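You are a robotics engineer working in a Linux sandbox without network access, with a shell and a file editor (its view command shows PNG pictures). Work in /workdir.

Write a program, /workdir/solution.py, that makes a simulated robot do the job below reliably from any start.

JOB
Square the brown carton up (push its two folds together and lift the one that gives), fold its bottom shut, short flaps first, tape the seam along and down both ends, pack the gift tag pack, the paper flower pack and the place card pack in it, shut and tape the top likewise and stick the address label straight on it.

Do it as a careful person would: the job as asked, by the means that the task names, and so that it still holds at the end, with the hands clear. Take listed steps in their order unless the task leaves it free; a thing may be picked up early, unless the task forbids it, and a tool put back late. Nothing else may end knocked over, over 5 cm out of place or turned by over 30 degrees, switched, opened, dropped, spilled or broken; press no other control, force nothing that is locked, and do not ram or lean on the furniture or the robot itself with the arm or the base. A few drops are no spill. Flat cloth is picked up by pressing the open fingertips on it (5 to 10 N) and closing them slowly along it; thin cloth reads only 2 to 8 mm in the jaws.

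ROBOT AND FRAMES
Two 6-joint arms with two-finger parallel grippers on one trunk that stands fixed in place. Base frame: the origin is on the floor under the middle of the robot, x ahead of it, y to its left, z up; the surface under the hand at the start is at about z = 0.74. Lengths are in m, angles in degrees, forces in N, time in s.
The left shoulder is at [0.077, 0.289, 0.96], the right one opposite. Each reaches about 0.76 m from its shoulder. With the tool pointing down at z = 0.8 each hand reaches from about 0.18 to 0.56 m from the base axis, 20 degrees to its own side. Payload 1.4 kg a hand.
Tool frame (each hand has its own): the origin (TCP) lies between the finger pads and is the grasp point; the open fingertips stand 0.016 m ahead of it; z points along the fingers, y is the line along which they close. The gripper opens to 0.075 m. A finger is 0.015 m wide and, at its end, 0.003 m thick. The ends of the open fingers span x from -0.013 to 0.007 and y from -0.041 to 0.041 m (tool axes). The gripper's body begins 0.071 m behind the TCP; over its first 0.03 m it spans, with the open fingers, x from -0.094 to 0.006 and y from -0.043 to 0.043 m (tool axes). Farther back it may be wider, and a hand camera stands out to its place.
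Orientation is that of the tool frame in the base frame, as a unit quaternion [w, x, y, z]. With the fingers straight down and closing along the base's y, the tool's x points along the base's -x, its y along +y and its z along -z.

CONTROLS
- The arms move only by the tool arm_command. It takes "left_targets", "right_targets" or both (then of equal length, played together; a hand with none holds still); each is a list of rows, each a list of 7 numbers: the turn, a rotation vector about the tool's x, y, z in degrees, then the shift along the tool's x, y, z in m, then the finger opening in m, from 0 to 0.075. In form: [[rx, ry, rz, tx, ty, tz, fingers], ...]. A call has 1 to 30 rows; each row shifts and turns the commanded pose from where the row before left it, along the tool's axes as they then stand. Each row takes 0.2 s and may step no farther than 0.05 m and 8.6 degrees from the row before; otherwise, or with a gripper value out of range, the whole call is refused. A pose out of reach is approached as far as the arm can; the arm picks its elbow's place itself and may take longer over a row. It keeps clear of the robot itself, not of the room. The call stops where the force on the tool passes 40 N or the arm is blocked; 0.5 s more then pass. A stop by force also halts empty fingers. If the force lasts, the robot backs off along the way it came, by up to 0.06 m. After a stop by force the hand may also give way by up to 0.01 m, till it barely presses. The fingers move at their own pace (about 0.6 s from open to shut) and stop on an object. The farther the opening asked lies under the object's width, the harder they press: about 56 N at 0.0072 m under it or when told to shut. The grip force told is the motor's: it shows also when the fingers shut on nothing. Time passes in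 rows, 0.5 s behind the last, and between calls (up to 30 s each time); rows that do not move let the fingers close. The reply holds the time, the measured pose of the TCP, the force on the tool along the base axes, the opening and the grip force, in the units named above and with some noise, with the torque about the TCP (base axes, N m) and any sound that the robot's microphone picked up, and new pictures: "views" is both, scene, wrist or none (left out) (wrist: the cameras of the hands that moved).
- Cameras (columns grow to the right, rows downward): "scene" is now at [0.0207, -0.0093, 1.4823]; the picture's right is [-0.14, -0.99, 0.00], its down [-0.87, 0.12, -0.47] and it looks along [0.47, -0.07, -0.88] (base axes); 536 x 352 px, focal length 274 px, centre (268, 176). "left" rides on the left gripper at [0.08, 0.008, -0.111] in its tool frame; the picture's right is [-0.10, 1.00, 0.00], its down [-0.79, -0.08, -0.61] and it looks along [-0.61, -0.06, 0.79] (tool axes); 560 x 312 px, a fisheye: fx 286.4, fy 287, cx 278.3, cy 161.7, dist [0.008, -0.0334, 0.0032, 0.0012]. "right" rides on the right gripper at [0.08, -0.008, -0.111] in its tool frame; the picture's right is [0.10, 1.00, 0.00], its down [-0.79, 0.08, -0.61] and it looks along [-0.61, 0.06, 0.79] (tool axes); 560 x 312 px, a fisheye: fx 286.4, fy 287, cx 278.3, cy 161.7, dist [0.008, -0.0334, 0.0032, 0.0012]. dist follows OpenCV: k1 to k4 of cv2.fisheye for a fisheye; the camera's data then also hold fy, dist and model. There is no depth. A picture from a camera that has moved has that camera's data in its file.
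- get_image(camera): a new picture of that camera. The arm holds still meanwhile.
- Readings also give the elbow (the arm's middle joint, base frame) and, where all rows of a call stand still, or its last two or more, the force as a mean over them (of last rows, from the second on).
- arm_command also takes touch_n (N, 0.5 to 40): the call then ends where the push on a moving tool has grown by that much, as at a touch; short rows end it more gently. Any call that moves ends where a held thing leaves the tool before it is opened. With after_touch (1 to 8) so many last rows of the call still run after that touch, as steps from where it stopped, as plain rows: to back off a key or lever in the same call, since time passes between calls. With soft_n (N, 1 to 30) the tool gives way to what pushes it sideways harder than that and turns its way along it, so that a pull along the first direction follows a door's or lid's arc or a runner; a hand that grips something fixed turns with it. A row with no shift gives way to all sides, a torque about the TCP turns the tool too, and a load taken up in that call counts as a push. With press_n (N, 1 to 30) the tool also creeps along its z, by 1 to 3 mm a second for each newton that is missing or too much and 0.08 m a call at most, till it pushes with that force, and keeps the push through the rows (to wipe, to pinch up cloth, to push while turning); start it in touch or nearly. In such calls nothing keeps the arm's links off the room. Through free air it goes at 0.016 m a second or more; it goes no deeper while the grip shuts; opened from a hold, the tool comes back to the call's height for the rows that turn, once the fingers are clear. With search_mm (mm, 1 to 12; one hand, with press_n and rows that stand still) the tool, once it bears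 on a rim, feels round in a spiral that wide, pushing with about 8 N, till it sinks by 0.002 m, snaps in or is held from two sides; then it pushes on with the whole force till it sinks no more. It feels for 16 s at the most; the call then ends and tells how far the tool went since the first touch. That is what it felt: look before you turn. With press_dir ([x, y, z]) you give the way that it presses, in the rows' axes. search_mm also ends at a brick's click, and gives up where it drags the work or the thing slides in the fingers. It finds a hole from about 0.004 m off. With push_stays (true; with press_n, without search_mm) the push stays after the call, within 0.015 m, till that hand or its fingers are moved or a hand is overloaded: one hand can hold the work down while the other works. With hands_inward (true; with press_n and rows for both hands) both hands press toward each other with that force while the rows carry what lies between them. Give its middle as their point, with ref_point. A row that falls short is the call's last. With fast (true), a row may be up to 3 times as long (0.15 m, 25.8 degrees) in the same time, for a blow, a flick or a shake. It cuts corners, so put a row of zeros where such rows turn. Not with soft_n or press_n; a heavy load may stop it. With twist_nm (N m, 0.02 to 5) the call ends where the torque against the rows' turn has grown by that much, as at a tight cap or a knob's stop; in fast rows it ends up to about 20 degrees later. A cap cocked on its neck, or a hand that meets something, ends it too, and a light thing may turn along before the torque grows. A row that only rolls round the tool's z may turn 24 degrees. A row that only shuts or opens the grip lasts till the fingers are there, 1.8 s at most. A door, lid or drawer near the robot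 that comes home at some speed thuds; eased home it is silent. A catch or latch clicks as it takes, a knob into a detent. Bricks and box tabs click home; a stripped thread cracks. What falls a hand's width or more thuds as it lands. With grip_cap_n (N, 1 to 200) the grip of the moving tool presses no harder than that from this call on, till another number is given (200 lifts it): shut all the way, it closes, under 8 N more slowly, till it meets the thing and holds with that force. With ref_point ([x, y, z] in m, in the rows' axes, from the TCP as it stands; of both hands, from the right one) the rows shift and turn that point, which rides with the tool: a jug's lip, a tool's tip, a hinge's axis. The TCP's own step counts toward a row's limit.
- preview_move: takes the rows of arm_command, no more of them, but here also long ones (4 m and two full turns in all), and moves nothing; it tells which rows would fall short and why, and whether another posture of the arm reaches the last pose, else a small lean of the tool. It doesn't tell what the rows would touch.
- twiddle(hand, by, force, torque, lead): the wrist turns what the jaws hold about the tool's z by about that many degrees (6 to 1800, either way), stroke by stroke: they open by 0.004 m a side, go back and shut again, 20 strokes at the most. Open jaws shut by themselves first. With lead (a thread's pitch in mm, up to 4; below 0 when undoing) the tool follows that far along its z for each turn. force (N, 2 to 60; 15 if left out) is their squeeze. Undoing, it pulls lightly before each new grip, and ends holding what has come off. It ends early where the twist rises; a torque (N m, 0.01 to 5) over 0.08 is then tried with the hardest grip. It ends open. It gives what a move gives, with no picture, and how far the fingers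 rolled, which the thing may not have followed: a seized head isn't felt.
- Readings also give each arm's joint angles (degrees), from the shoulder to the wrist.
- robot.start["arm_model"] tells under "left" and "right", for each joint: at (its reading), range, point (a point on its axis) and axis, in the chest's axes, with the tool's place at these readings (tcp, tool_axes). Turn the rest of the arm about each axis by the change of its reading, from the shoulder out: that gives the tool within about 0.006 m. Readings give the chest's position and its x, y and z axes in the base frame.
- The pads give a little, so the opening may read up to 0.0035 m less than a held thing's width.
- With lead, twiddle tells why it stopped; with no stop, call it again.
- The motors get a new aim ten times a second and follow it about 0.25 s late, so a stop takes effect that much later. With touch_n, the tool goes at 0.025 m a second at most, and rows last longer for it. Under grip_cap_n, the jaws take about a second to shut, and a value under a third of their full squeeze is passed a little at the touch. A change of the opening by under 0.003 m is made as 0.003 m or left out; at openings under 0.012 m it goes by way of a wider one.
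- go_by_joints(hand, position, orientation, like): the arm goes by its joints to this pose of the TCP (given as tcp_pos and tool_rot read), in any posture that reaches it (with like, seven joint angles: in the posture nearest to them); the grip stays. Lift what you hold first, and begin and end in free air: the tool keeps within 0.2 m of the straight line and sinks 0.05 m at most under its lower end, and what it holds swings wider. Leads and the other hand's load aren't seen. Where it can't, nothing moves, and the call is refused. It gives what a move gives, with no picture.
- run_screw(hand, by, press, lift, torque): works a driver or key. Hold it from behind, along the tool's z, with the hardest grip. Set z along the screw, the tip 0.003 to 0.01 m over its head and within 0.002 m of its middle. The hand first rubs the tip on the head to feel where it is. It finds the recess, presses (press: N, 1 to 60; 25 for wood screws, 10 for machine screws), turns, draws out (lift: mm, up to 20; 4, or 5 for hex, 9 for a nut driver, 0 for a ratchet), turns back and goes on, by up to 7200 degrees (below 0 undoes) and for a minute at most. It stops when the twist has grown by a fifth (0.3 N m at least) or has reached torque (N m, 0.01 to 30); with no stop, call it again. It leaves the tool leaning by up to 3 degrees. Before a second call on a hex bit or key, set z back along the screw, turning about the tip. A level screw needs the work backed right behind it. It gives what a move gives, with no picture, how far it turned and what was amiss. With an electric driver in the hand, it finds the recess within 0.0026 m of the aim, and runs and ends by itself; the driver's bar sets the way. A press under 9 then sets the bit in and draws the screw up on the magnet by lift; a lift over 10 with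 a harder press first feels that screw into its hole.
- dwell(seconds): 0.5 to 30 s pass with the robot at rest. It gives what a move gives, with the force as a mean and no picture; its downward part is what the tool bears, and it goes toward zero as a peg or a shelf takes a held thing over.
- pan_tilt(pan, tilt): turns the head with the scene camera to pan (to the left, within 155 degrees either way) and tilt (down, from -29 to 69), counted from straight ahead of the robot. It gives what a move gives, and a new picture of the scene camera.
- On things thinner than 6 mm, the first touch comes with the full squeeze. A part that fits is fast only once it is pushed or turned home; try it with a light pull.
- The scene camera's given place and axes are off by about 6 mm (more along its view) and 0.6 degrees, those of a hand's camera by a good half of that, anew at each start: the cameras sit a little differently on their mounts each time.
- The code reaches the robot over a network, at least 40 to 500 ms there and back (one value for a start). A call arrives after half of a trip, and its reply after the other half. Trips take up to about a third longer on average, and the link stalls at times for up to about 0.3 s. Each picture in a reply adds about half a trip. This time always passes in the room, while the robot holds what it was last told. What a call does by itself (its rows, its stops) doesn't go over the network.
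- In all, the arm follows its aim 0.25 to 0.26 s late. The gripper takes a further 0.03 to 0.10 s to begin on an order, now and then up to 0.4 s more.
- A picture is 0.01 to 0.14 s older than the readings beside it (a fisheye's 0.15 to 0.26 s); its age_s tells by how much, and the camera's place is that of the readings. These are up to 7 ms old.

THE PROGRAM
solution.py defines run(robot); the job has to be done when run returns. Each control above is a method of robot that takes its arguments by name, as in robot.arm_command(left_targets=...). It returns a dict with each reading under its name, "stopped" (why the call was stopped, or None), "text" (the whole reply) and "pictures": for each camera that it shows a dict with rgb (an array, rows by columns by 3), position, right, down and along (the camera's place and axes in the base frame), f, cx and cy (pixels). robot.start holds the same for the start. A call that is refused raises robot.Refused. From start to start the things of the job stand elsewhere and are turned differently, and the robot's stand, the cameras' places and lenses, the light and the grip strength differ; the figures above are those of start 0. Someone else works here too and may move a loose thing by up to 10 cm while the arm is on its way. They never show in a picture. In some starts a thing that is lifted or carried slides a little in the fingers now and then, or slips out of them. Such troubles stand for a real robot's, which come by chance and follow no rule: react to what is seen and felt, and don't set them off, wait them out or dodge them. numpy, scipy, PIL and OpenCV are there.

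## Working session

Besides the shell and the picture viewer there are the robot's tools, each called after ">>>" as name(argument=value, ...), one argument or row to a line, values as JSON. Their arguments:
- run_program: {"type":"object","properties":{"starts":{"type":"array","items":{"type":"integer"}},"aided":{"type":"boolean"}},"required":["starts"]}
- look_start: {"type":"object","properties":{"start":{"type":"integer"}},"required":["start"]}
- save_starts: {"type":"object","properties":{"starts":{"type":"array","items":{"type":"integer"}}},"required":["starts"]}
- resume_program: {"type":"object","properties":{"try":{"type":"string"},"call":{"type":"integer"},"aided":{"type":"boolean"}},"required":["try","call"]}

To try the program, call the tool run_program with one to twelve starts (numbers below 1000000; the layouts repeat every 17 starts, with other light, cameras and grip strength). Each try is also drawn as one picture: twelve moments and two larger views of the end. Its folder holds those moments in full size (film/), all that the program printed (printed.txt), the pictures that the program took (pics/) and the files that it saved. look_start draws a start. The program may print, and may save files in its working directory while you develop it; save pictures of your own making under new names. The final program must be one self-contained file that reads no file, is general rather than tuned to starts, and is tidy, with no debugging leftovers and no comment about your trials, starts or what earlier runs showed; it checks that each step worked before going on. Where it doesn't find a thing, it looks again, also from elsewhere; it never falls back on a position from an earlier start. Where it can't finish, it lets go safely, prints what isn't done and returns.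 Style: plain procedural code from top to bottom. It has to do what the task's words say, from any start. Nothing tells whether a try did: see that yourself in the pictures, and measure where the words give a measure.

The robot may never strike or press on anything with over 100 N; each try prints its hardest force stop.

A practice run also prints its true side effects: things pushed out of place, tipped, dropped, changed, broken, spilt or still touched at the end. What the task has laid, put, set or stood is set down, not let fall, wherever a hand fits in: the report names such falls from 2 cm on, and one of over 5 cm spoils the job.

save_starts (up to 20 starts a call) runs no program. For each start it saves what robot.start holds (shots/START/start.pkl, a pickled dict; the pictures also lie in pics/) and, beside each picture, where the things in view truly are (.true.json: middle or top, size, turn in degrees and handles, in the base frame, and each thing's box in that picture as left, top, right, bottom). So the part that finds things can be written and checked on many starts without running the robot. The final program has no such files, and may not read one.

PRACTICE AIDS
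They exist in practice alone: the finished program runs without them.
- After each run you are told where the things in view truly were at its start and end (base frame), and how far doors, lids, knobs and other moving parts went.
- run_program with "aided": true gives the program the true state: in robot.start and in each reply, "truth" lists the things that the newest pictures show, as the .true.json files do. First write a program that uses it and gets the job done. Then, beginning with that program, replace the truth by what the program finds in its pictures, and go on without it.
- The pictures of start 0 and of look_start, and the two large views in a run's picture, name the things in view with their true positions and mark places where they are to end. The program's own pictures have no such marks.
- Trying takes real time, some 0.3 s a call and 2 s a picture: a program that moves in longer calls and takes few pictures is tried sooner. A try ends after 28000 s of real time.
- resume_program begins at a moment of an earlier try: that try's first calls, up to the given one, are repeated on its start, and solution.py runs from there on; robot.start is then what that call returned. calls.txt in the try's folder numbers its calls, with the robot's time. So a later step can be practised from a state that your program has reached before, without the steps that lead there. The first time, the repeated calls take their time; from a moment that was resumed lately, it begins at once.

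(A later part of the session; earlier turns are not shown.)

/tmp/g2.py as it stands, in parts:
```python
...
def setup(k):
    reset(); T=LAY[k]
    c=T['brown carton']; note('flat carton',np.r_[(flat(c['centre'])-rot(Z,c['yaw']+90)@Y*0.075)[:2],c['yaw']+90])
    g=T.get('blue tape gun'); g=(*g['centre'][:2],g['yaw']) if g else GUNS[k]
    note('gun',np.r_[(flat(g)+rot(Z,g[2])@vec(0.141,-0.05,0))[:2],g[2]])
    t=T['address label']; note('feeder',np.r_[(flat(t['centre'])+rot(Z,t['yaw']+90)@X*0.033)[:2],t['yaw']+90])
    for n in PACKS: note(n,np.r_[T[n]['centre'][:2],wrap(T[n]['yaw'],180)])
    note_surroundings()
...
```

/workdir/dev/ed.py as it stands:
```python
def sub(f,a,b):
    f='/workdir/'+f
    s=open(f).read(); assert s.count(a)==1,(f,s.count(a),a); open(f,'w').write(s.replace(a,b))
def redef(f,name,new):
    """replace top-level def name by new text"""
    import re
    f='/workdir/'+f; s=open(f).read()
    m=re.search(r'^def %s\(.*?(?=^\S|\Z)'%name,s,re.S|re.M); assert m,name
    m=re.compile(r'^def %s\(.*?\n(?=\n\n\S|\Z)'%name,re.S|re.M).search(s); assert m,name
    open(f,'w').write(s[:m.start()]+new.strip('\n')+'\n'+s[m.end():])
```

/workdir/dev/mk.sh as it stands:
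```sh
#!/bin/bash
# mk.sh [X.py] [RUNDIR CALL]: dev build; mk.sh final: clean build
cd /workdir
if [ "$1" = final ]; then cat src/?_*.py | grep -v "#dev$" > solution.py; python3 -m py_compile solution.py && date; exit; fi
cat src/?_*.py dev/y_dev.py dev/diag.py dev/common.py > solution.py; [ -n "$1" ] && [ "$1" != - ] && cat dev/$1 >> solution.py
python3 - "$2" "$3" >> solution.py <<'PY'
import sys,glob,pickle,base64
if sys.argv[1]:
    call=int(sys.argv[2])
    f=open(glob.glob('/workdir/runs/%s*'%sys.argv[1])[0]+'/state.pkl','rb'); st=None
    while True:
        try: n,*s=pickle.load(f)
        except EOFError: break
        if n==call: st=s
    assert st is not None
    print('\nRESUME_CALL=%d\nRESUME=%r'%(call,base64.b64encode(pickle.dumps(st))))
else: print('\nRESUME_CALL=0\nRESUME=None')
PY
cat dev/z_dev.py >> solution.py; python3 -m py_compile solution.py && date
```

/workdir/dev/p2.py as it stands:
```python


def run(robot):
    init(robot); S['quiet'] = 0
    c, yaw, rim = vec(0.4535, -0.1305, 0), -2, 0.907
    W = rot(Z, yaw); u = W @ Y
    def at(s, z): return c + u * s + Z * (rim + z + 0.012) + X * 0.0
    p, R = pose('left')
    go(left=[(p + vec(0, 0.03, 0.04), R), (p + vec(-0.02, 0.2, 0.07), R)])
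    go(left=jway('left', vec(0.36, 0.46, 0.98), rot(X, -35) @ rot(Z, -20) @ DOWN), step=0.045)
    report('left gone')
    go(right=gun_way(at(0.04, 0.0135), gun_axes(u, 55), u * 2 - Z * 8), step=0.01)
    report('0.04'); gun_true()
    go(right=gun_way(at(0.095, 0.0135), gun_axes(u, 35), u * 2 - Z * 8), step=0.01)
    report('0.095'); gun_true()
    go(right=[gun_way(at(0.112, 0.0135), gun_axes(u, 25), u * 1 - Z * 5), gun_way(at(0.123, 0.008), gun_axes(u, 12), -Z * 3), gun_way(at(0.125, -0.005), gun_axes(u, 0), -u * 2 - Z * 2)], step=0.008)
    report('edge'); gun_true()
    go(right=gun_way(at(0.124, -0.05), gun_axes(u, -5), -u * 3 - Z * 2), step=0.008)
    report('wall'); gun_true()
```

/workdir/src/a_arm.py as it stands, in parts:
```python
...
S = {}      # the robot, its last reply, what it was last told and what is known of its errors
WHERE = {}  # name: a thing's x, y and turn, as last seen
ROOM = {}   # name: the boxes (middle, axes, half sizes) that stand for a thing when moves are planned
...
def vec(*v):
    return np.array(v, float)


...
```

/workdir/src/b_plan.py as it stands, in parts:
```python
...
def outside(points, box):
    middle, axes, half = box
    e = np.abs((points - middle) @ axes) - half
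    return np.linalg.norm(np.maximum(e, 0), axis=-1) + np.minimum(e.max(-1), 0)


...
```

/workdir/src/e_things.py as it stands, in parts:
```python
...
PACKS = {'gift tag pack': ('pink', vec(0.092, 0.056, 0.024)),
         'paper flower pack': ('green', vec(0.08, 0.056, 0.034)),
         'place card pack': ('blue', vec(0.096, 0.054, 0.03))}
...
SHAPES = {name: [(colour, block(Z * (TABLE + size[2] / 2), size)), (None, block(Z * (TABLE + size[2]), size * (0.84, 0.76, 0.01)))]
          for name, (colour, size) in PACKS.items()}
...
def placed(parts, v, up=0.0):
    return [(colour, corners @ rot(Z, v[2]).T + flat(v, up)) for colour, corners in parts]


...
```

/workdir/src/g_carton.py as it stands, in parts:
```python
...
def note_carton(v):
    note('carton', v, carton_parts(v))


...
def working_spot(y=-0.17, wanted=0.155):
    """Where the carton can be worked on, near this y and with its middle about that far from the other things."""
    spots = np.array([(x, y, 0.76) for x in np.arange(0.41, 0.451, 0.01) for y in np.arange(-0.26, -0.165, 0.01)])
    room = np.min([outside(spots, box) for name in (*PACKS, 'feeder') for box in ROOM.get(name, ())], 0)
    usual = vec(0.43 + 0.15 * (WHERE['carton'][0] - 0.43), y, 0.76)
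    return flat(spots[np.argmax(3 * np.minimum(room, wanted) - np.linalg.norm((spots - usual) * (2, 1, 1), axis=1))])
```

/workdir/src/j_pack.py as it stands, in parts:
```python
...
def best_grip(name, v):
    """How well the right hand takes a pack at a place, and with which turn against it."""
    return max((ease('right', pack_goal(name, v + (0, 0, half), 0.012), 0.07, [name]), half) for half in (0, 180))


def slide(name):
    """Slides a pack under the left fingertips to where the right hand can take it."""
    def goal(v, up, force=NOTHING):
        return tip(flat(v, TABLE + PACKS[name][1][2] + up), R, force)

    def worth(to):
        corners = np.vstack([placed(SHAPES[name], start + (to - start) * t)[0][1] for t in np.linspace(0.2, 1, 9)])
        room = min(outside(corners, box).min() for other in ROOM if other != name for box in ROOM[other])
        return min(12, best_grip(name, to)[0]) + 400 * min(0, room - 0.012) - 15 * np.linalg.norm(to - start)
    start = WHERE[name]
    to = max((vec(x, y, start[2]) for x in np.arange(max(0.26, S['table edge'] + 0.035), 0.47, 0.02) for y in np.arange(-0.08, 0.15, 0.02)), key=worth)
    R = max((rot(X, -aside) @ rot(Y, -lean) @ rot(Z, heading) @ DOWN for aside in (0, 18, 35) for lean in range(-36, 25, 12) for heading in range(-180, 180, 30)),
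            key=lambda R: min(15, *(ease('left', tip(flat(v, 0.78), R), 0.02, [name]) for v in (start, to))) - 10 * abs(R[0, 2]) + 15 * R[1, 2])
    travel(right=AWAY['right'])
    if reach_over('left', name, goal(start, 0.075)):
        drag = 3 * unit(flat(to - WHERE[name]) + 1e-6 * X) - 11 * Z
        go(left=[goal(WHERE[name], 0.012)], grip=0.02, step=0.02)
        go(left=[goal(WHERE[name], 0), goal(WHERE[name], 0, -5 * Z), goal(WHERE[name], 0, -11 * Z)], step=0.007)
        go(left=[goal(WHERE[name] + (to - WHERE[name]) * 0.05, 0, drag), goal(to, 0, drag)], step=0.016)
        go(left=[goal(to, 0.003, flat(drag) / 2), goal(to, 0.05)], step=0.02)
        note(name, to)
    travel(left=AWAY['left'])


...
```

```bash
cd /workdir && cat src/a_arm.py src/b_plan.py src/c_move.py
```

```text
"""Squares a carton up, tapes its bottom, packs it, tapes its top and labels it."""
import math

import cv2
import numpy as np
from scipy.optimize import least_squares
from scipy.spatial.transform import Rotation

X, Y, Z = np.eye(3)
NOTHING = np.zeros(3)
HANDS = ('left', 'right')
SIDE = {'left': 1.0, 'right': -1.0}
OTHER = {'left': 'right', 'right': 'left'}
TABLE = 0.74

S = {}      # the robot, its last reply, what it was last told and what is known of its errors
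WHERE = {}  # name: a thing's x, y and turn, as last seen
ROOM = {}   # name: the boxes (middle, axes, half sizes) that stand for a thing when moves are planned


class Trouble(Exception):
    """A step did not work."""


# ---------------------------------------------------------------- geometry

def vec(*v):
    return np.array(v, float)


def unit(v):
    return np.asarray(v, float) / np.linalg.norm(v)


def turn(v):
    """The matrix of a rotation vector in degrees."""
    return Rotation.from_rotvec(np.radians(v)).as_matrix()


def rot(axis, deg):
    return turn(np.multiply.outer(deg, axis))


def rotvec(R):
    return np.degrees(Rotation.from_matrix(R).as_rotvec())


def frame(z, x):
    z = unit(z)
    x = unit(x - z * (x @ z))
    return np.column_stack([x, np.cross(z, x), z])


def sin(deg):
    return math.sin(math.radians(deg))


def cos(deg):
    return math.cos(math.radians(deg))


def wrap(deg, period=360):
    return (deg + period / 2) % period - period / 2


def flat(p, z=0.0):
    return vec(p[0], p[1], z)


def block(middle, size, axes=np.eye(3)):
    """The corners of a box as a prism: those of its base, then those of its top."""
    return middle + (np.array([(x, y, z) for z in (-1, 1) for x, y in ((-1, -1), (1, -1), (1, 1), (-1, 1))]) * size / 2) @ axes.T


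def disc(middle, radius, height):
    return middle + np.array([(radius * cos(a), radius * sin(a), z) for z in (-height / 2, height / 2) for a in range(0, 360, 20)])


DOWN = frame(-Z, -X)


# ---------------------------------------------------------------- the arms

JOINT_LOW = vec(-140, -80, 33, -86, 6, -116)
JOINT_HIGH = vec(165, 110, 172, 85, 174, 116)
JOINT_STIFFNESS = vec(320, 350, 280, 12, 12, 12)
WRIST = vec(0.044, 0, 0.1665)
TIP = vec(0, 0, 0.016)
AS_READ = np.zeros(11)


def arm_root(h, errors):
    """An arm's errors are those of its six joints (degrees), and its root's shift (mm) and tilt (degrees)."""
    errors = S['errors'][h] if errors is None else errors
    return errors[:6], vec(0.06, 0.3 * SIDE[h], 0.96) + errors[6:9] / 1000, turn(vec(*errors[9:], 0))


def links(h, q, errors=None):
    """Origin and axes of the upper arm, the forearm, the wrist and the tool, for one set of joint angles or many."""
    zeros, root, tilt = arm_root(h, errors)
    s, q = SIDE[h], (q + zeros).T
    swing = tilt @ rot(Z, -s * q[0])
    shoulder = root + swing @ vec(0.02, 0, 0)
    upper = swing @ rot(Y, q[1])
    elbow = shoulder + upper @ vec(0, 0, 0.264)
    fore = upper @ rot(Y, q[2])
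    bent = fore @ rot(Y, q[3])
    wrist = elbow + fore @ vec(-0.06, 0, 0.245) + bent @ vec(0, 0, 0.074)
    R = bent @ rot(X, -s * (q[4] - 90)) @ rot(Z, -s * q[5])
    return (shoulder, upper), (elbow, fore), (wrist, bent), (wrist + R @ WRIST, R)


def fk(h, q, errors=None):
    return links(h, q, errors)[3]


def ik(h, p, R, errors=None):
    zeros, root, tilt = arm_root(h, errors)
    s, w, R = SIDE[h], (p - R @ WRIST - root) @ tilt, tilt.T @ R
    swing = math.atan2(w[1], w[0])
    c, n = math.cos(swing), math.sin(swing)
    x, _, z = R.T @ np.array([[c, -n, 0], [n, c, 0], [0, 0, 1]])
    pitch = (math.atan2(z[0], z[2]) + 1) % (2 * math.pi) - 1
    side = math.asin(max(-1, min(1, -z[1])))
    cp, sp, cs, ss = math.cos(pitch), math.sin(pitch), math.cos(side), math.sin(side)
    roll = math.atan2(x @ (sp * ss, cs, cp * ss), x @ (cp, 0, -sp))
    u, v = math.hypot(w[0], w[1]) - 0.02 - 0.074 * sp, w[2] - 0.074 * cp
    a, b, d = 0.264, math.hypot(0.245, 0.06), math.hypot(u, v)
    bend = math.acos(max(-1, min(1, (d * d - a * a - b * b) / (2 * a * b))))
    q2 = math.atan2(u, v) - math.atan2(b * math.sin(bend), a + b * math.cos(bend))
    q3 = bend + math.atan2(0.06, 0.245) - max(0.0, d - a - b) * 10
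    return np.degrees([-s * swing, q2, q3, pitch - q2 - q3, math.pi / 2 - s * side, -s * roll]) - zeros


def leeway(q):
    """By how many degrees the joints stay inside their ranges."""
    return min((q - JOINT_LOW).min(), (JOINT_HIGH - q).min())


def joint_torques(h, q, loads):
    """What the joints must give for the hand to exert these forces at these points."""
    (shoulder, upper), (elbow, fore), (wrist, bent), (_, R) = links(h, q)
    s, across = SIDE[h], upper[:, 1]
    axes = np.array([-s * Z, across, across, across, -s * bent[:, 0], -s * R[:, 2]])
    points = np.array([vec(0.06, 0.3 * s, 0), shoulder, elbow, wrist - 0.074 * bent[:, 2], wrist, wrist])
    return sum(((axes * np.cross(at - points, f)).sum(1) for f, at in loads), np.zeros(6))


# ---------------------------------------------------------------- keeping clear

ARM_BALLS = (np.array([(0, 0, z, 0.045) for z in np.linspace(0, 0.264, 6)]),
             np.array([(-0.06, 0, z, 0.036) for z in np.linspace(0, 0.245, 7)] + [(-0.02, 0, 0, 0.072), (-0.06, 0, 0.245, 0.048)]),
             np.array([(-0.04, 0, 0, 0.035), (-0.085, 0, 0, 0.035)]))
FINGER_BALLS = np.array([(-0.001, 0.002, 0.01, 0.007), (-0.008, 0.004, -0.005, 0.012), (-0.014, 0.005, -0.025, 0.018),
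                         (-0.012, 0.008, -0.05, 0.018), (-0.045, 0.008, -0.045, 0.018), (-0.08, 0.008, -0.06, 0.016)])
HAND_BALLS = np.array([(x, y, -0.081, 0.019) for x in (-0.08, -0.045, -0.01) for y in (-0.028, 0, 0.028)]
                      + [(-0.045, 0, z, 0.03) for z in (-0.115, -0.14, -0.17)]
                      + [(0.03, 0, -0.122, 0.008), (0.055, 0, -0.122, 0.008), (0.088, 0, -0.121, 0.027)])
ROBOT_PLATE = (vec(-0.1, 0, 0.85), np.eye(3), vec(0.273, 0.42, 0.07))
ROBOT_MAST = (vec(-0.05, 0, 1.2), np.eye(3), vec(0.08, 0.08, 0.35))


def balls(h, q, opening=None, load=True):
    """Middles and radii of the balls that stand for an arm and what it holds; the upper arm's come first."""
    finger = FINGER_BALLS + (0, (S['grip'][h] if opening is None else opening) / 2, 0, 0)
    groups = ARM_BALLS + (np.vstack([HAND_BALLS, finger, finger * (1, -1, 1, 1), *LOAD_BALLS.get(load and S['held'][h], ())]),)
    middles = [o[..., None, :] + g[:, :3] @ np.swapaxes(A, -1, -2) for (o, A), g in zip(links(h, q), groups)]
    return np.concatenate(middles, -2), np.concatenate([g[:, 3] for g in groups])


def outside(points, box):
    middle, axes, half = box
    e = np.abs((points - middle) @ axes) - half
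    return np.linalg.norm(np.maximum(e, 0), axis=-1) + np.minimum(e.max(-1), 0)


def room_gap(h, q, opening=None, but=()):
    """How far the arm stays from itself, from the line above its shoulder, the table and all things but those named."""
    middles, radii = balls(h, q, opening)
    own = np.linalg.norm(middles[..., 17:, None, :] - middles[..., None, :4, :], axis=-1).min(-1) - radii[17:] - 0.05
    own = np.minimum(own, np.linalg.norm(middles[..., 17:, :2] - middles[..., :1, :2], axis=-1) - 0.08)
    middles, radii = middles[..., 3:, :], radii[3:]
    d = middles[..., 2] - TABLE
    for box in [b for name in ROOM if name not in but for b in ROOM[name]] + [ROBOT_PLATE, ROBOT_MAST]:
        d = np.minimum(d, outside(middles, box))
    return np.minimum((d - radii).min(-1), own.min(-1))


def arm_gap(q):
    """How far the two arms stay from each other."""
    (a, ra), (b, rb) = (balls(h, q[h]) for h in HANDS)
    a, b = a[..., 6:, None, :], b[..., None, 6:, :]
    return (np.linalg.norm(a - b, axis=-1) - ra[6:, None] - rb[6:]).min((-1, -2))


def ease(h, goal, opening, but=()):
    """How well a hand gets to a goal: the least of its joints' leeway (degrees) and its room (mm)."""
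    q = ik(h, *goal[:2])
    return leeway(q) if leeway(q) < 0 else min(leeway(q), 1000 * room_gap(h, q, opening, but) + 6)


def joint_rows(h, way):
    """Joint angles along a way, as far apart as one row may go."""
    p, R = fk(h, way)
    steps = np.maximum(np.linalg.norm(np.diff(p, axis=0), axis=1) / 0.046,
                       np.linalg.norm(rotvec(np.swapaxes(R[:-1], 1, 2) @ R[1:]), axis=1) / 7.9)
    along = np.concatenate([[0], np.cumsum(steps + 1e-9)])
    at = np.linspace(0, along[-1], math.ceil(along[-1]) + 1)
    return np.column_stack([np.interp(at, along, joint) for joint in way.T])


def lack(gaps, wanted):
    """By how much each point of a way lacks the wanted room; near its ends it needs no more than there."""
    grown = np.linspace(0, 0.2, gaps.shape[-1])
    return np.maximum(0, np.minimum(wanted, np.minimum(gaps[..., :1] + grown, gaps[..., -1:] + grown[::-1])) - gaps)


def free_way(h, q0, q1, other=None, but=()):
    """A short way between two sets of joint angles that keeps clear of the room and of the other arm, or None."""
    t = np.linspace(0, 1, 28)
    waves = np.sin(np.outer(t, (1, 2, 3)) * math.pi)

    def judge(bends):
        ways = q0 + np.outer(t, q1 - q0) + waves @ bends
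        ways = np.clip(ways, np.minimum(JOINT_LOW, np.minimum(q0, q1)), np.maximum(JOINT_HIGH, np.maximum(q0, q1)))
        every = ways.reshape(-1, 6)
        short = lack(room_gap(h, every, but=but).reshape(len(ways), -1), 0.035)
        if other is not None:
            short = np.maximum(short, lack(arm_gap({h: every, OTHER[h]: other}).reshape(len(ways), -1), 0.05))
        length = np.linalg.norm(np.diff(ways, axis=1) * (1.5, 1.5, 1.2, 1, 1, 0.8), axis=2).sum(1)
        cost = length + 1500 * short.sum(1) + 6000 * short.max(1)
        rank = np.argsort(cost)
        return cost[rank[0]], short[rank[0]].max(), ways[rank[0]], bends[rank[:8]]
    best = judge(np.zeros((1, 3, 6)))
    rng = np.random.default_rng(0)
    for width in (1.0, 1.5, 2.2):
        if best[1] > 0.012:
            middle, spread = np.zeros((3, 6)), np.outer((1, 0.5, 0.3), (12, 14, 18, 18, 14, 14)) * width
            for _ in range(9):
                found = judge(middle + spread * rng.normal(size=(50, 3, 6)))
                middle, spread = found[3].mean(0), 0.45 * spread + 0.55 * found[3].std(0)
                best = min(best, found, key=lambda f: f[0])
    return joint_rows(h, best[2]) if best[1] <= 0.024 else None


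# ---------------------------------------------------------------- moving

def call(control, **arguments):
    try:
        S['reply'] = {**S['reply'], **getattr(S['robot'], control)(**arguments)}
    except S['robot'].Refused as refusal:
        raise Trouble(str(refusal))
    return S['reply']


def joints(h, reply=None):
    reply = reply or S['reply']
    w, x, y, z = reply[h + '_tool_rot']
    return ik(h, vec(*reply[h + '_tcp_pos']), Rotation.from_quat([x, y, z, w]).as_matrix(), AS_READ)


def pose(h):
    """Where the tool is."""
    return fk(h, joints(h))


def gap(h):
    return S['reply'][h + '_finger_gap']


def lag(h, q):
    """How far the tool is from where these joint angles put it, in cm or in pairs of degrees."""
    (p, R), (P, Q) = pose(h), fk(h, q)
    return max(100 * np.linalg.norm(P - p), np.linalg.norm(rotvec(R.T @ Q)) / 2)


def take_as_told(h):
    S['told'][h] = joints(h)
    S['aim'][h] = (*pose(h), [])


def anchor(h):
    """Rows are steps from the commanded pose. Where the count of that has gone astray, it is set anew."""
    if lag(h, S['told'][h]) > 1:
        take_as_told(h)
        call('go_by_joints', hand=h, position=S['reply'][h + '_tcp_pos'], orientation=S['reply'][h + '_tool_rot'], like=S['reply'][h + '_joint angles'])


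def unhurried(ways):
    """Adds rows where an elbow nears or leaves the stretch: there the hand keeps to its readings only if the arm goes slowly."""
    ways = {h: np.vstack([S['told'][h], way]) for h, way in ways.items()}
    strain = np.max([np.abs(np.diff(2.4 / np.sin(np.radians(np.maximum(way[:, 2] - 14, 14) / 2)))) for way in ways.values()], 0)
    at = np.concatenate([k + np.arange(1, n + 1) / n for k, n in enumerate(strain.astype(int) + 1)])
    return {h: np.column_stack([np.interp(at, range(len(way)), joint) for joint in way.T]) for h, way in ways.items()}


def play(ways, grips=None, hold=0, **options):
    """Sends joint angles as rows, the same number for each hand."""
    ways = {h: np.vstack([way, *[way[-1:]] * hold]) for h, way in unhurried(ways).items()}
    S['grip'].update(grips or {})
    for first in range(0, max(len(way) for way in ways.values()), 30):
        for h, way in ways.items():
            p, R = fk(h, np.vstack([S['told'][h], way[first:first + 30]]), AS_READ)
            back = np.swapaxes(R[:-1], 1, 2)
            options[h + '_targets'] = np.column_stack([rotvec(back @ R[1:]), np.einsum('nij,nj->ni', back, np.diff(p, axis=0)),
                                                       np.full(len(back), S['grip'][h])]).tolist()
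        reply = call('arm_command', **options)
        S['sounds'] += heard(reply)  #dev
        S['told'].update({h: way[:first + 30][-1] for h, way in ways.items()})
        if reply['stopped'] or ('out of reach' in reply['text'] and any(lag(h, S['told'][h]) > 3 for h in ways)):
            for h in ways:
                take_as_told(h)
            raise Trouble(reply['stopped'] or 'a move is out of reach')


def within_reach(h, p, R, pivot, low=JOINT_LOW, high=JOINT_HIGH):
    """Joint angles inside their ranges for a pose; where need be, the tool leans about the pivot."""
    def wrong(q):
        P, Q = fk(h, q)
        return np.r_[(P + Q @ pivot - p - R @ pivot) * 3000, rotvec(R.T @ Q)]
    q = ik(h, p, R)
    if np.all((low <= q) & (q <= high)):
        return q
    return least_squares(wrong, np.clip(q, low + 0.1, high - 0.1), bounds=(low, high), xtol=1e-5, ftol=1e-5).x


def order_for(h, p, R, loads):
    """The joint angles to ask for, so that the tool stands at p and R and exerts the loads (force, point in its own axes)."""
    def bend(q):
        P, Q = fk(h, q)
        return np.degrees(joint_torques(h, q, [(f, P + Q @ at) for f, at in loads]) / JOINT_STIFFNESS)
    first = bend(np.clip(ik(h, p, R), JOINT_LOW, JOINT_HIGH))
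    q = within_reach(h, p, R, loads[0][1] if loads else NOTHING, JOINT_LOW - np.minimum(first, 0), JOINT_HIGH - np.maximum(first, 0))
    return np.clip(q + bend(q), JOINT_LOW - 1, JOINT_HIGH + 1)


def tip(p, R, force=NOTHING):
    """The goal that has the fingertips at p, pushing with that force."""
    return p - R @ TIP, R, [(force, TIP)]


def go(step=0.03, grip=None, hold=0, **ways):
    """Moves the hands in straight lines through their lists of (p, R, loads)."""
    orders = {h: [] for h in ways}
    for k in range(max(len(way) for way in ways.values())):
        ends = {h: (S['aim'][h], way[min(k, len(way) - 1)]) for h, way in ways.items()}
        count = max(1, math.ceil(max(np.linalg.norm(b[0] - a[0]) for a, b in ends.values()) / step - 1e-6))
        while True:
            part = {}
            for h, (a, b) in ends.items():
                v = rotvec(a[1].T @ b[1])
                part[h] = [order_for(h, a[0] + (b[0] - a[0]) * t, a[1] @ turn(v * t),
                                     [(f * (1 - t), at) for f, at in a[2]] + [(f * t, at) for f, at in b[2]])
                           for t in np.arange(1, count + 1) / count]
            poses = [fk(h, [(orders[h] or [S['told'][h]])[-1]] + part[h]) for h in ways]
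            worst = max(max(np.linalg.norm(np.diff(p, axis=0), axis=1).max() / 0.048,
                            np.linalg.norm(rotvec(np.swapaxes(R[:-1], 1, 2) @ R[1:]), axis=1).max() / min(8.3, 420 * step)) for p, R in poses)
            if worst <= 1:
                break
            if count > 80:
                raise Trouble('a move is out of reach')
            count = max(count + 1, math.ceil(count * worst))
        for h in ways:
            orders[h] += part[h]
            S['aim'][h] = ends[h][1]
    play({h: np.array(orders[h]) for h in ways}, None if grip is None else dict.fromkeys(ways, grip), hold)


def fingers(h, opening, hold=2, squeeze=200):
    play({h: S['told'][h][None]}, {h: opening}, hold, grip_cap_n=squeeze)


def let_go(h, opening):
    S['held'][h] = None
    fingers(h, opening)


def travel(grip=None, but=(), **goals):
    """Takes the hands through free air to their (p, R, loads), together where they can."""
    for h in goals:
        anchor(h)
    now, end = dict(S['told']), {h: order_for(h, *goal) for h, goal in goals.items()}
    plans = []
    if len(goals) == 2:
        ways = {h: free_way(h, now[h], end[h], but=but) for h in HANDS}
        if all(way is not None for way in ways.values()):
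            count = max(len(way) for way in ways.values())
            ways = {h: way[np.minimum(np.arange(count), len(way) - 1)] for h, way in ways.items()}
            if lack(arm_gap(ways), 0.05).max() < 0.012:
                plans = [ways]
    for order in (list(goals), list(goals)[::-1]):
        if not plans:
            stands = dict(now)
            for h in order:
                plans.append({h: free_way(h, now[h], end[h], stands[OTHER[h]], but)})
                stands[h] = end[h]
            if any(way is None for ways in plans for way in ways.values()):
                plans = []
    if not plans:
        raise Trouble('no free way for the hand')
    for ways in plans:
        play({h: way[1:] for h, way in ways.items()}, None if grip is None else dict.fromkeys(ways, grip))
        S['aim'].update({h: goals[h] for h in ways})


def aim_as_told():
    S['aim'] = {h: (*fk(h, S['told'][h]), []) for h in HANDS}


def both(goal, stages, **options):
    """Moves both hands through the goals that goal(h, *stage) gives."""
    go(**{h: [goal(h, *stage) for stage in stages] for h in HANDS}, **options)


def fingertips(h):
    p, R = pose(h)
    return p + R @ TIP


def begin(robot):
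    for known in (S, WHERE, ROOM):
        known.clear()
    S.update(robot=robot, reply=robot.start, told={}, aim={}, colours={}, guesses=[], errors=dict.fromkeys(HANDS, AS_READ))
    S.update(held=dict.fromkeys(HANDS), mount=dict.fromkeys(('scene',) + HANDS, np.zeros(6)))
    S['grip'] = {h: min(gap(h), 0.075) for h in HANDS}
    S['sounds'] = []  #dev
    for h in HANDS:
        take_as_told(h)
```

```bash
cd /workdir && cat > /tmp/p13.py <<'EOF'
exec(open('/tmp/g2.py').read().split("if __name__")[0])
k=13
setup(k); S['table edge']=min(WHERE['flat carton'][0] - 0.12, *(WHERE[name][0] - 0.035 for name in PACKS))
print(S['table edge'], {n:WHERE[n].round(3) for n in WHERE})
S['stance']='upright'; v=WHERE['flat carton']; note_carton(np.r_[0.43,-0.2,0,0,-12,-12,-24,-24]); del ROOM['flat carton']; del ROOM['gun']
sp=working_spot(-0.21,0.2); note_carton(np.r_[sp[:2],0,0,-12,-12,-24,-24]); print(sp)
name='gift tag pack'; start=WHERE[name]
for y in np.arange(0.14,-0.09,-0.02):
    row=[]
    for x in np.arange(0.25,0.48,0.02):
        to=vec(x,y,start[2])
        corners = np.vstack([placed(SHAPES[name], start + (to - start) * t)[0][1] for t in np.linspace(0.2, 1, 9)])
        room = min(outside(corners, box).min() for other in ROOM if other != name for box in ROOM[other])
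        row.append('%4d/%4d'%(best_grip(name,to)[0],room*1000))
    print('%.2f'%y,' '.join(row))
EOF
python3 /tmp/p13.py
```

```text
0.354 {'flat carton': array([ 0.529, -0.13 , 13.   ]), 'gun': array([ 0.657, -0.421,  7.   ]), 'feeder': array([  0.68 ,   0.199, -17.   ]), 'gift tag pack': array([ 0.389,  0.114, 79.   ]), 'paper flower pack': array([  0.394,   0.259, -83.   ]), 'place card pack': array([  0.504,   0.213, -22.   ])}
[ 0.43 -0.21  0.  ]
0.14    4/  51   -6/  49  -22/  46  -27/  42  -33/  36  -38/  37  -37/  32  -35/  25  -34/  25  -32/  17  -31/  10  -36/   2
0.12   19/  57   13/  55    5/  54   -6/  52  -23/  51  -29/  50  -35/  49  -34/  45  -32/  43  -31/  36  -29/  28  -29/  21
0.10   22/  61   21/  59   20/  57   13/  56    3/  55  -19/  54  -26/  54  -32/  54  -31/  54  -29/  54  -28/  47  -26/  40
0.08   22/  64   21/  63   22/  61   22/  60   17/  59    8/  58   -5/  58  -24/  58  -29/  58  -27/  58  -26/  59  -24/  57
0.06   21/  68   21/  66   22/  65   21/  64   22/  63   21/  62   12/  62    0/  62  -22/  62  -26/  62  -24/  62  -23/  61
0.04   21/  72   21/  70   22/  69   22/  68   21/  67    9/  66   -1/  66   -1/  66   -1/  66  -22/  66  -22/  66  -21/  65
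0.02   22/  75   22/  74   22/  73   21/  69   21/  66    2/  66  -17/  66  -21/  66  -21/  66  -21/  66  -20/  66  -19/  66
0.00   21/  79   21/  76   21/  62   22/  51    6/  46   -4/  46  -17/  46  -23/  46  -21/  46  -20/  46  -18/  46  -17/  46
-0.02   22/  76   22/  64   22/  50   21/  34    1/  26  -18/  26  -22/  26  -13/  26  -13/  26  -13/  26  -13/  26   -3/  26
-0.04   21/  66   22/  53   21/  39   18/  23    1/   6  -18/   6  -20/   6   -7/   6   -7/   6   -7/   6   -7/   6   -7/   6
-0.06   21/  56   22/  44   13/  31    0/  15   -2/   2  -18/ -13  -18/ -13   -7/ -13   -7/ -13   -7/ -13   -7/ -13   -7/ -13
-0.08   21/  47   21/  36   11/  23   -5/   8  -15/  -3  -17/ -17  -15/ -22  -13/ -22  -12/ -22  -11/ -22   -9/ -22   -8/ -22
```

```bash
cd /workdir && python3 - <<'EOF'
exec(open('dev/ed.py').read())
sub('src/j_pack.py',"S['table edge'] + 0.035), 0.47","S['table edge'] + 0.018), 0.47")
EOF
sed -i "s/S\['table edge'\] + 0.035), 0.47/S['table edge'] + 0.018), 0.47/" /tmp/p2.py; dev/mk.sh - && time python3 /tmp/p2.py
```

```text
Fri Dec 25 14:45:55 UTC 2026
0 [ 0.43 -0.21] gi 22/14 | pa [0.33 0.14] -24->[0.31 0.1 ] 16 (0, 0, -120) [34, 35, 35, 40] | pl [0.44 0.14] -46->[0.35 0.06] 18 (0, 0, -120) [25, 25, 30, 34]
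1 [ 0.43 -0.21] gi [0.33 0.12] -13->[0.31 0.1 ] 17 (0, 0, -120) [33, 35, 35, 40] | pa [0.31 0.29] -59->[0.29 0.12] 12 (0, 0, -90) [36, 34, 35, 41] | pl [0.43 0.18] -57->[0.33 0.08] 15 (0, 0, -120) [20, 20, 35, 37]
2 [ 0.43 -0.21] gi 20/26 | pa [0.29 0.16] -32->[0.26 0.12] 15 (0, 0, -90) [35, 35, 35, 42] | pl [0.41 0.14] -31->[0.4 0.1] 12 (0, 0, -120) [27, 27, 33, 33]
3 [ 0.43 -0.21] gi 22/21 | pa [0.28 0.21] -23->[0.28 0.12] 16 (0, 0, -120) [29, 29, 30, 30] | pl [0.39 0.13] -13->[0.34 0.08] 19 (0, 0, -120) [30, 31, 35, 37]
4 [ 0.43 -0.21] gi 13/24 | pa [0.34 0.19] -21->[0.32 0.1 ] 14 (0, 0, -120) [26, 26, 35, 39] | pl [0.46 0.09] -19->[0.38 0.06] 15 (0, 0, -120) [19, 30, 29, 31]
5 [ 0.43 -0.21] gi 22/11 | pa [0.34 0.22] -50->[0.33 0.08] 17 (0, 0, -120) [21, 21, 35, 38] | pl [0.46 0.12] -40->[0.37 0.06] 12 (0, 0, -120) [22, 27, 30, 33]
6 [ 0.43 -0.25] gi 9/32 | pa [0.36 0.14] -39->[0.33 0.08] 17 (0, 0, -120) [33, 33, 35, 37] | pl [0.46 0.1 ] -46->[0.39 0.02] 21 (0, 0, -120) [19, 28, 29, 26]
7 [ 0.43 -0.22] gi 16/13 | pa [0.34 0.15] -42->[0.34 0.08] 12 (0, 0, -120) [32, 32, 35, 37] | pl [0.44 0.04] -4->[0.38 0.06] 14 (0, 0, -120) [16, 19, 35, 32]
8 [ 0.43 -0.21] gi [0.22 0.04] -5->[0.26 0.02] 18 (0, -24, 30) [17, 14, 24, 16] | pa [0.21 0.16] -11->[0.26 0.  ] 32 (0, -24, 60) [20, 30, 17, 17] | pl 24/12
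9 [ 0.43 -0.23] gi 22/21 | pa [0.4  0.14] -51->[0.35 0.06] 18 (0, 0, -120) [28, 28, 35, 34] | pl [0.51 0.03] -14->[0.39 0.04] 17 (0, 12, -120) [20, 19, 30, 31]
10 [ 0.45 -0.26] gi [ 0.34 -0.06] -3->[ 0.35 -0.04] 12 (0, 0, -150) [19, 16, 21, 21] | pa 18/7 | pl [0.43 0.09] -32->[0.39 0.04] 14 (0, 0, -120) [22, 32, 35, 29]
11 [ 0.43 -0.23] gi [0.36 0.01] 0->[0.36 0.04] 19 (0, 0, -30) [17, 20, 35, 26] | pa [0.41 0.17] -31->[0.34 0.08] 18 (0, 0, -120) [23, 23, 35, 36] | pl [0.49 0.03] -2->[0.4  0.04] 18 (0, 0, 60) [3, 18, 25, 25]
12 [ 0.43 -0.25] gi 7/18 | pa [0.36 0.12] -16->[0.34 0.08] 17 (0, 0, -120) [32, 34, 35, 36] | pl [0.5  0.03] -44->[0.4  0.02] 13 (0, 12, -120) [25, 33, 29, 31]
13 [ 0.43 -0.21] gi [0.39 0.11] -34->[0.37 0.06] 11 (0, 0, -120) [29, 32, 29, 32] | pa [0.39 0.26] -67->[0.37 0.06] 17 (0, 0, -90) [32, 35, 29, 29] | pl [0.5  0.21] -94->[0.39 0.1 ] 13 (0, 0, -90) [16, 31, 35, 31]
14 [ 0.44 -0.26] gi 17/12 | pa 9/9 | pl [0.44 0.1 ] -32->[0.38 0.04] 19 (0, 0, -120) [23, 23, 35, 30]
15 [ 0.43 -0.21] gi [0.22 0.12] -34->[0.28 0.02] 22 (0, -12, -90) [24, 22, 7, 18] | pa [0.2  0.26] -40->[0.3  0.06] 16 (0, -24, 60) [20, 20, 23, 15] | pl [0.34 0.15] -11->[0.3  0.12] 13 (0, 0, -120) [33, 33, 35, 41]
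16 [ 0.43 -0.21] gi 22/11 | pa [0.32 0.24] -60->[0.3 0.1] 13 (0, 0, -120) [19, 19, 35, 40] | pl [0.44 0.14] -25->[0.36 0.06] 17 (0, 0, -120) [26, 17, 30, 33]
real	0m8.698s
user	0m8.623s
sys	0m0.082s
```

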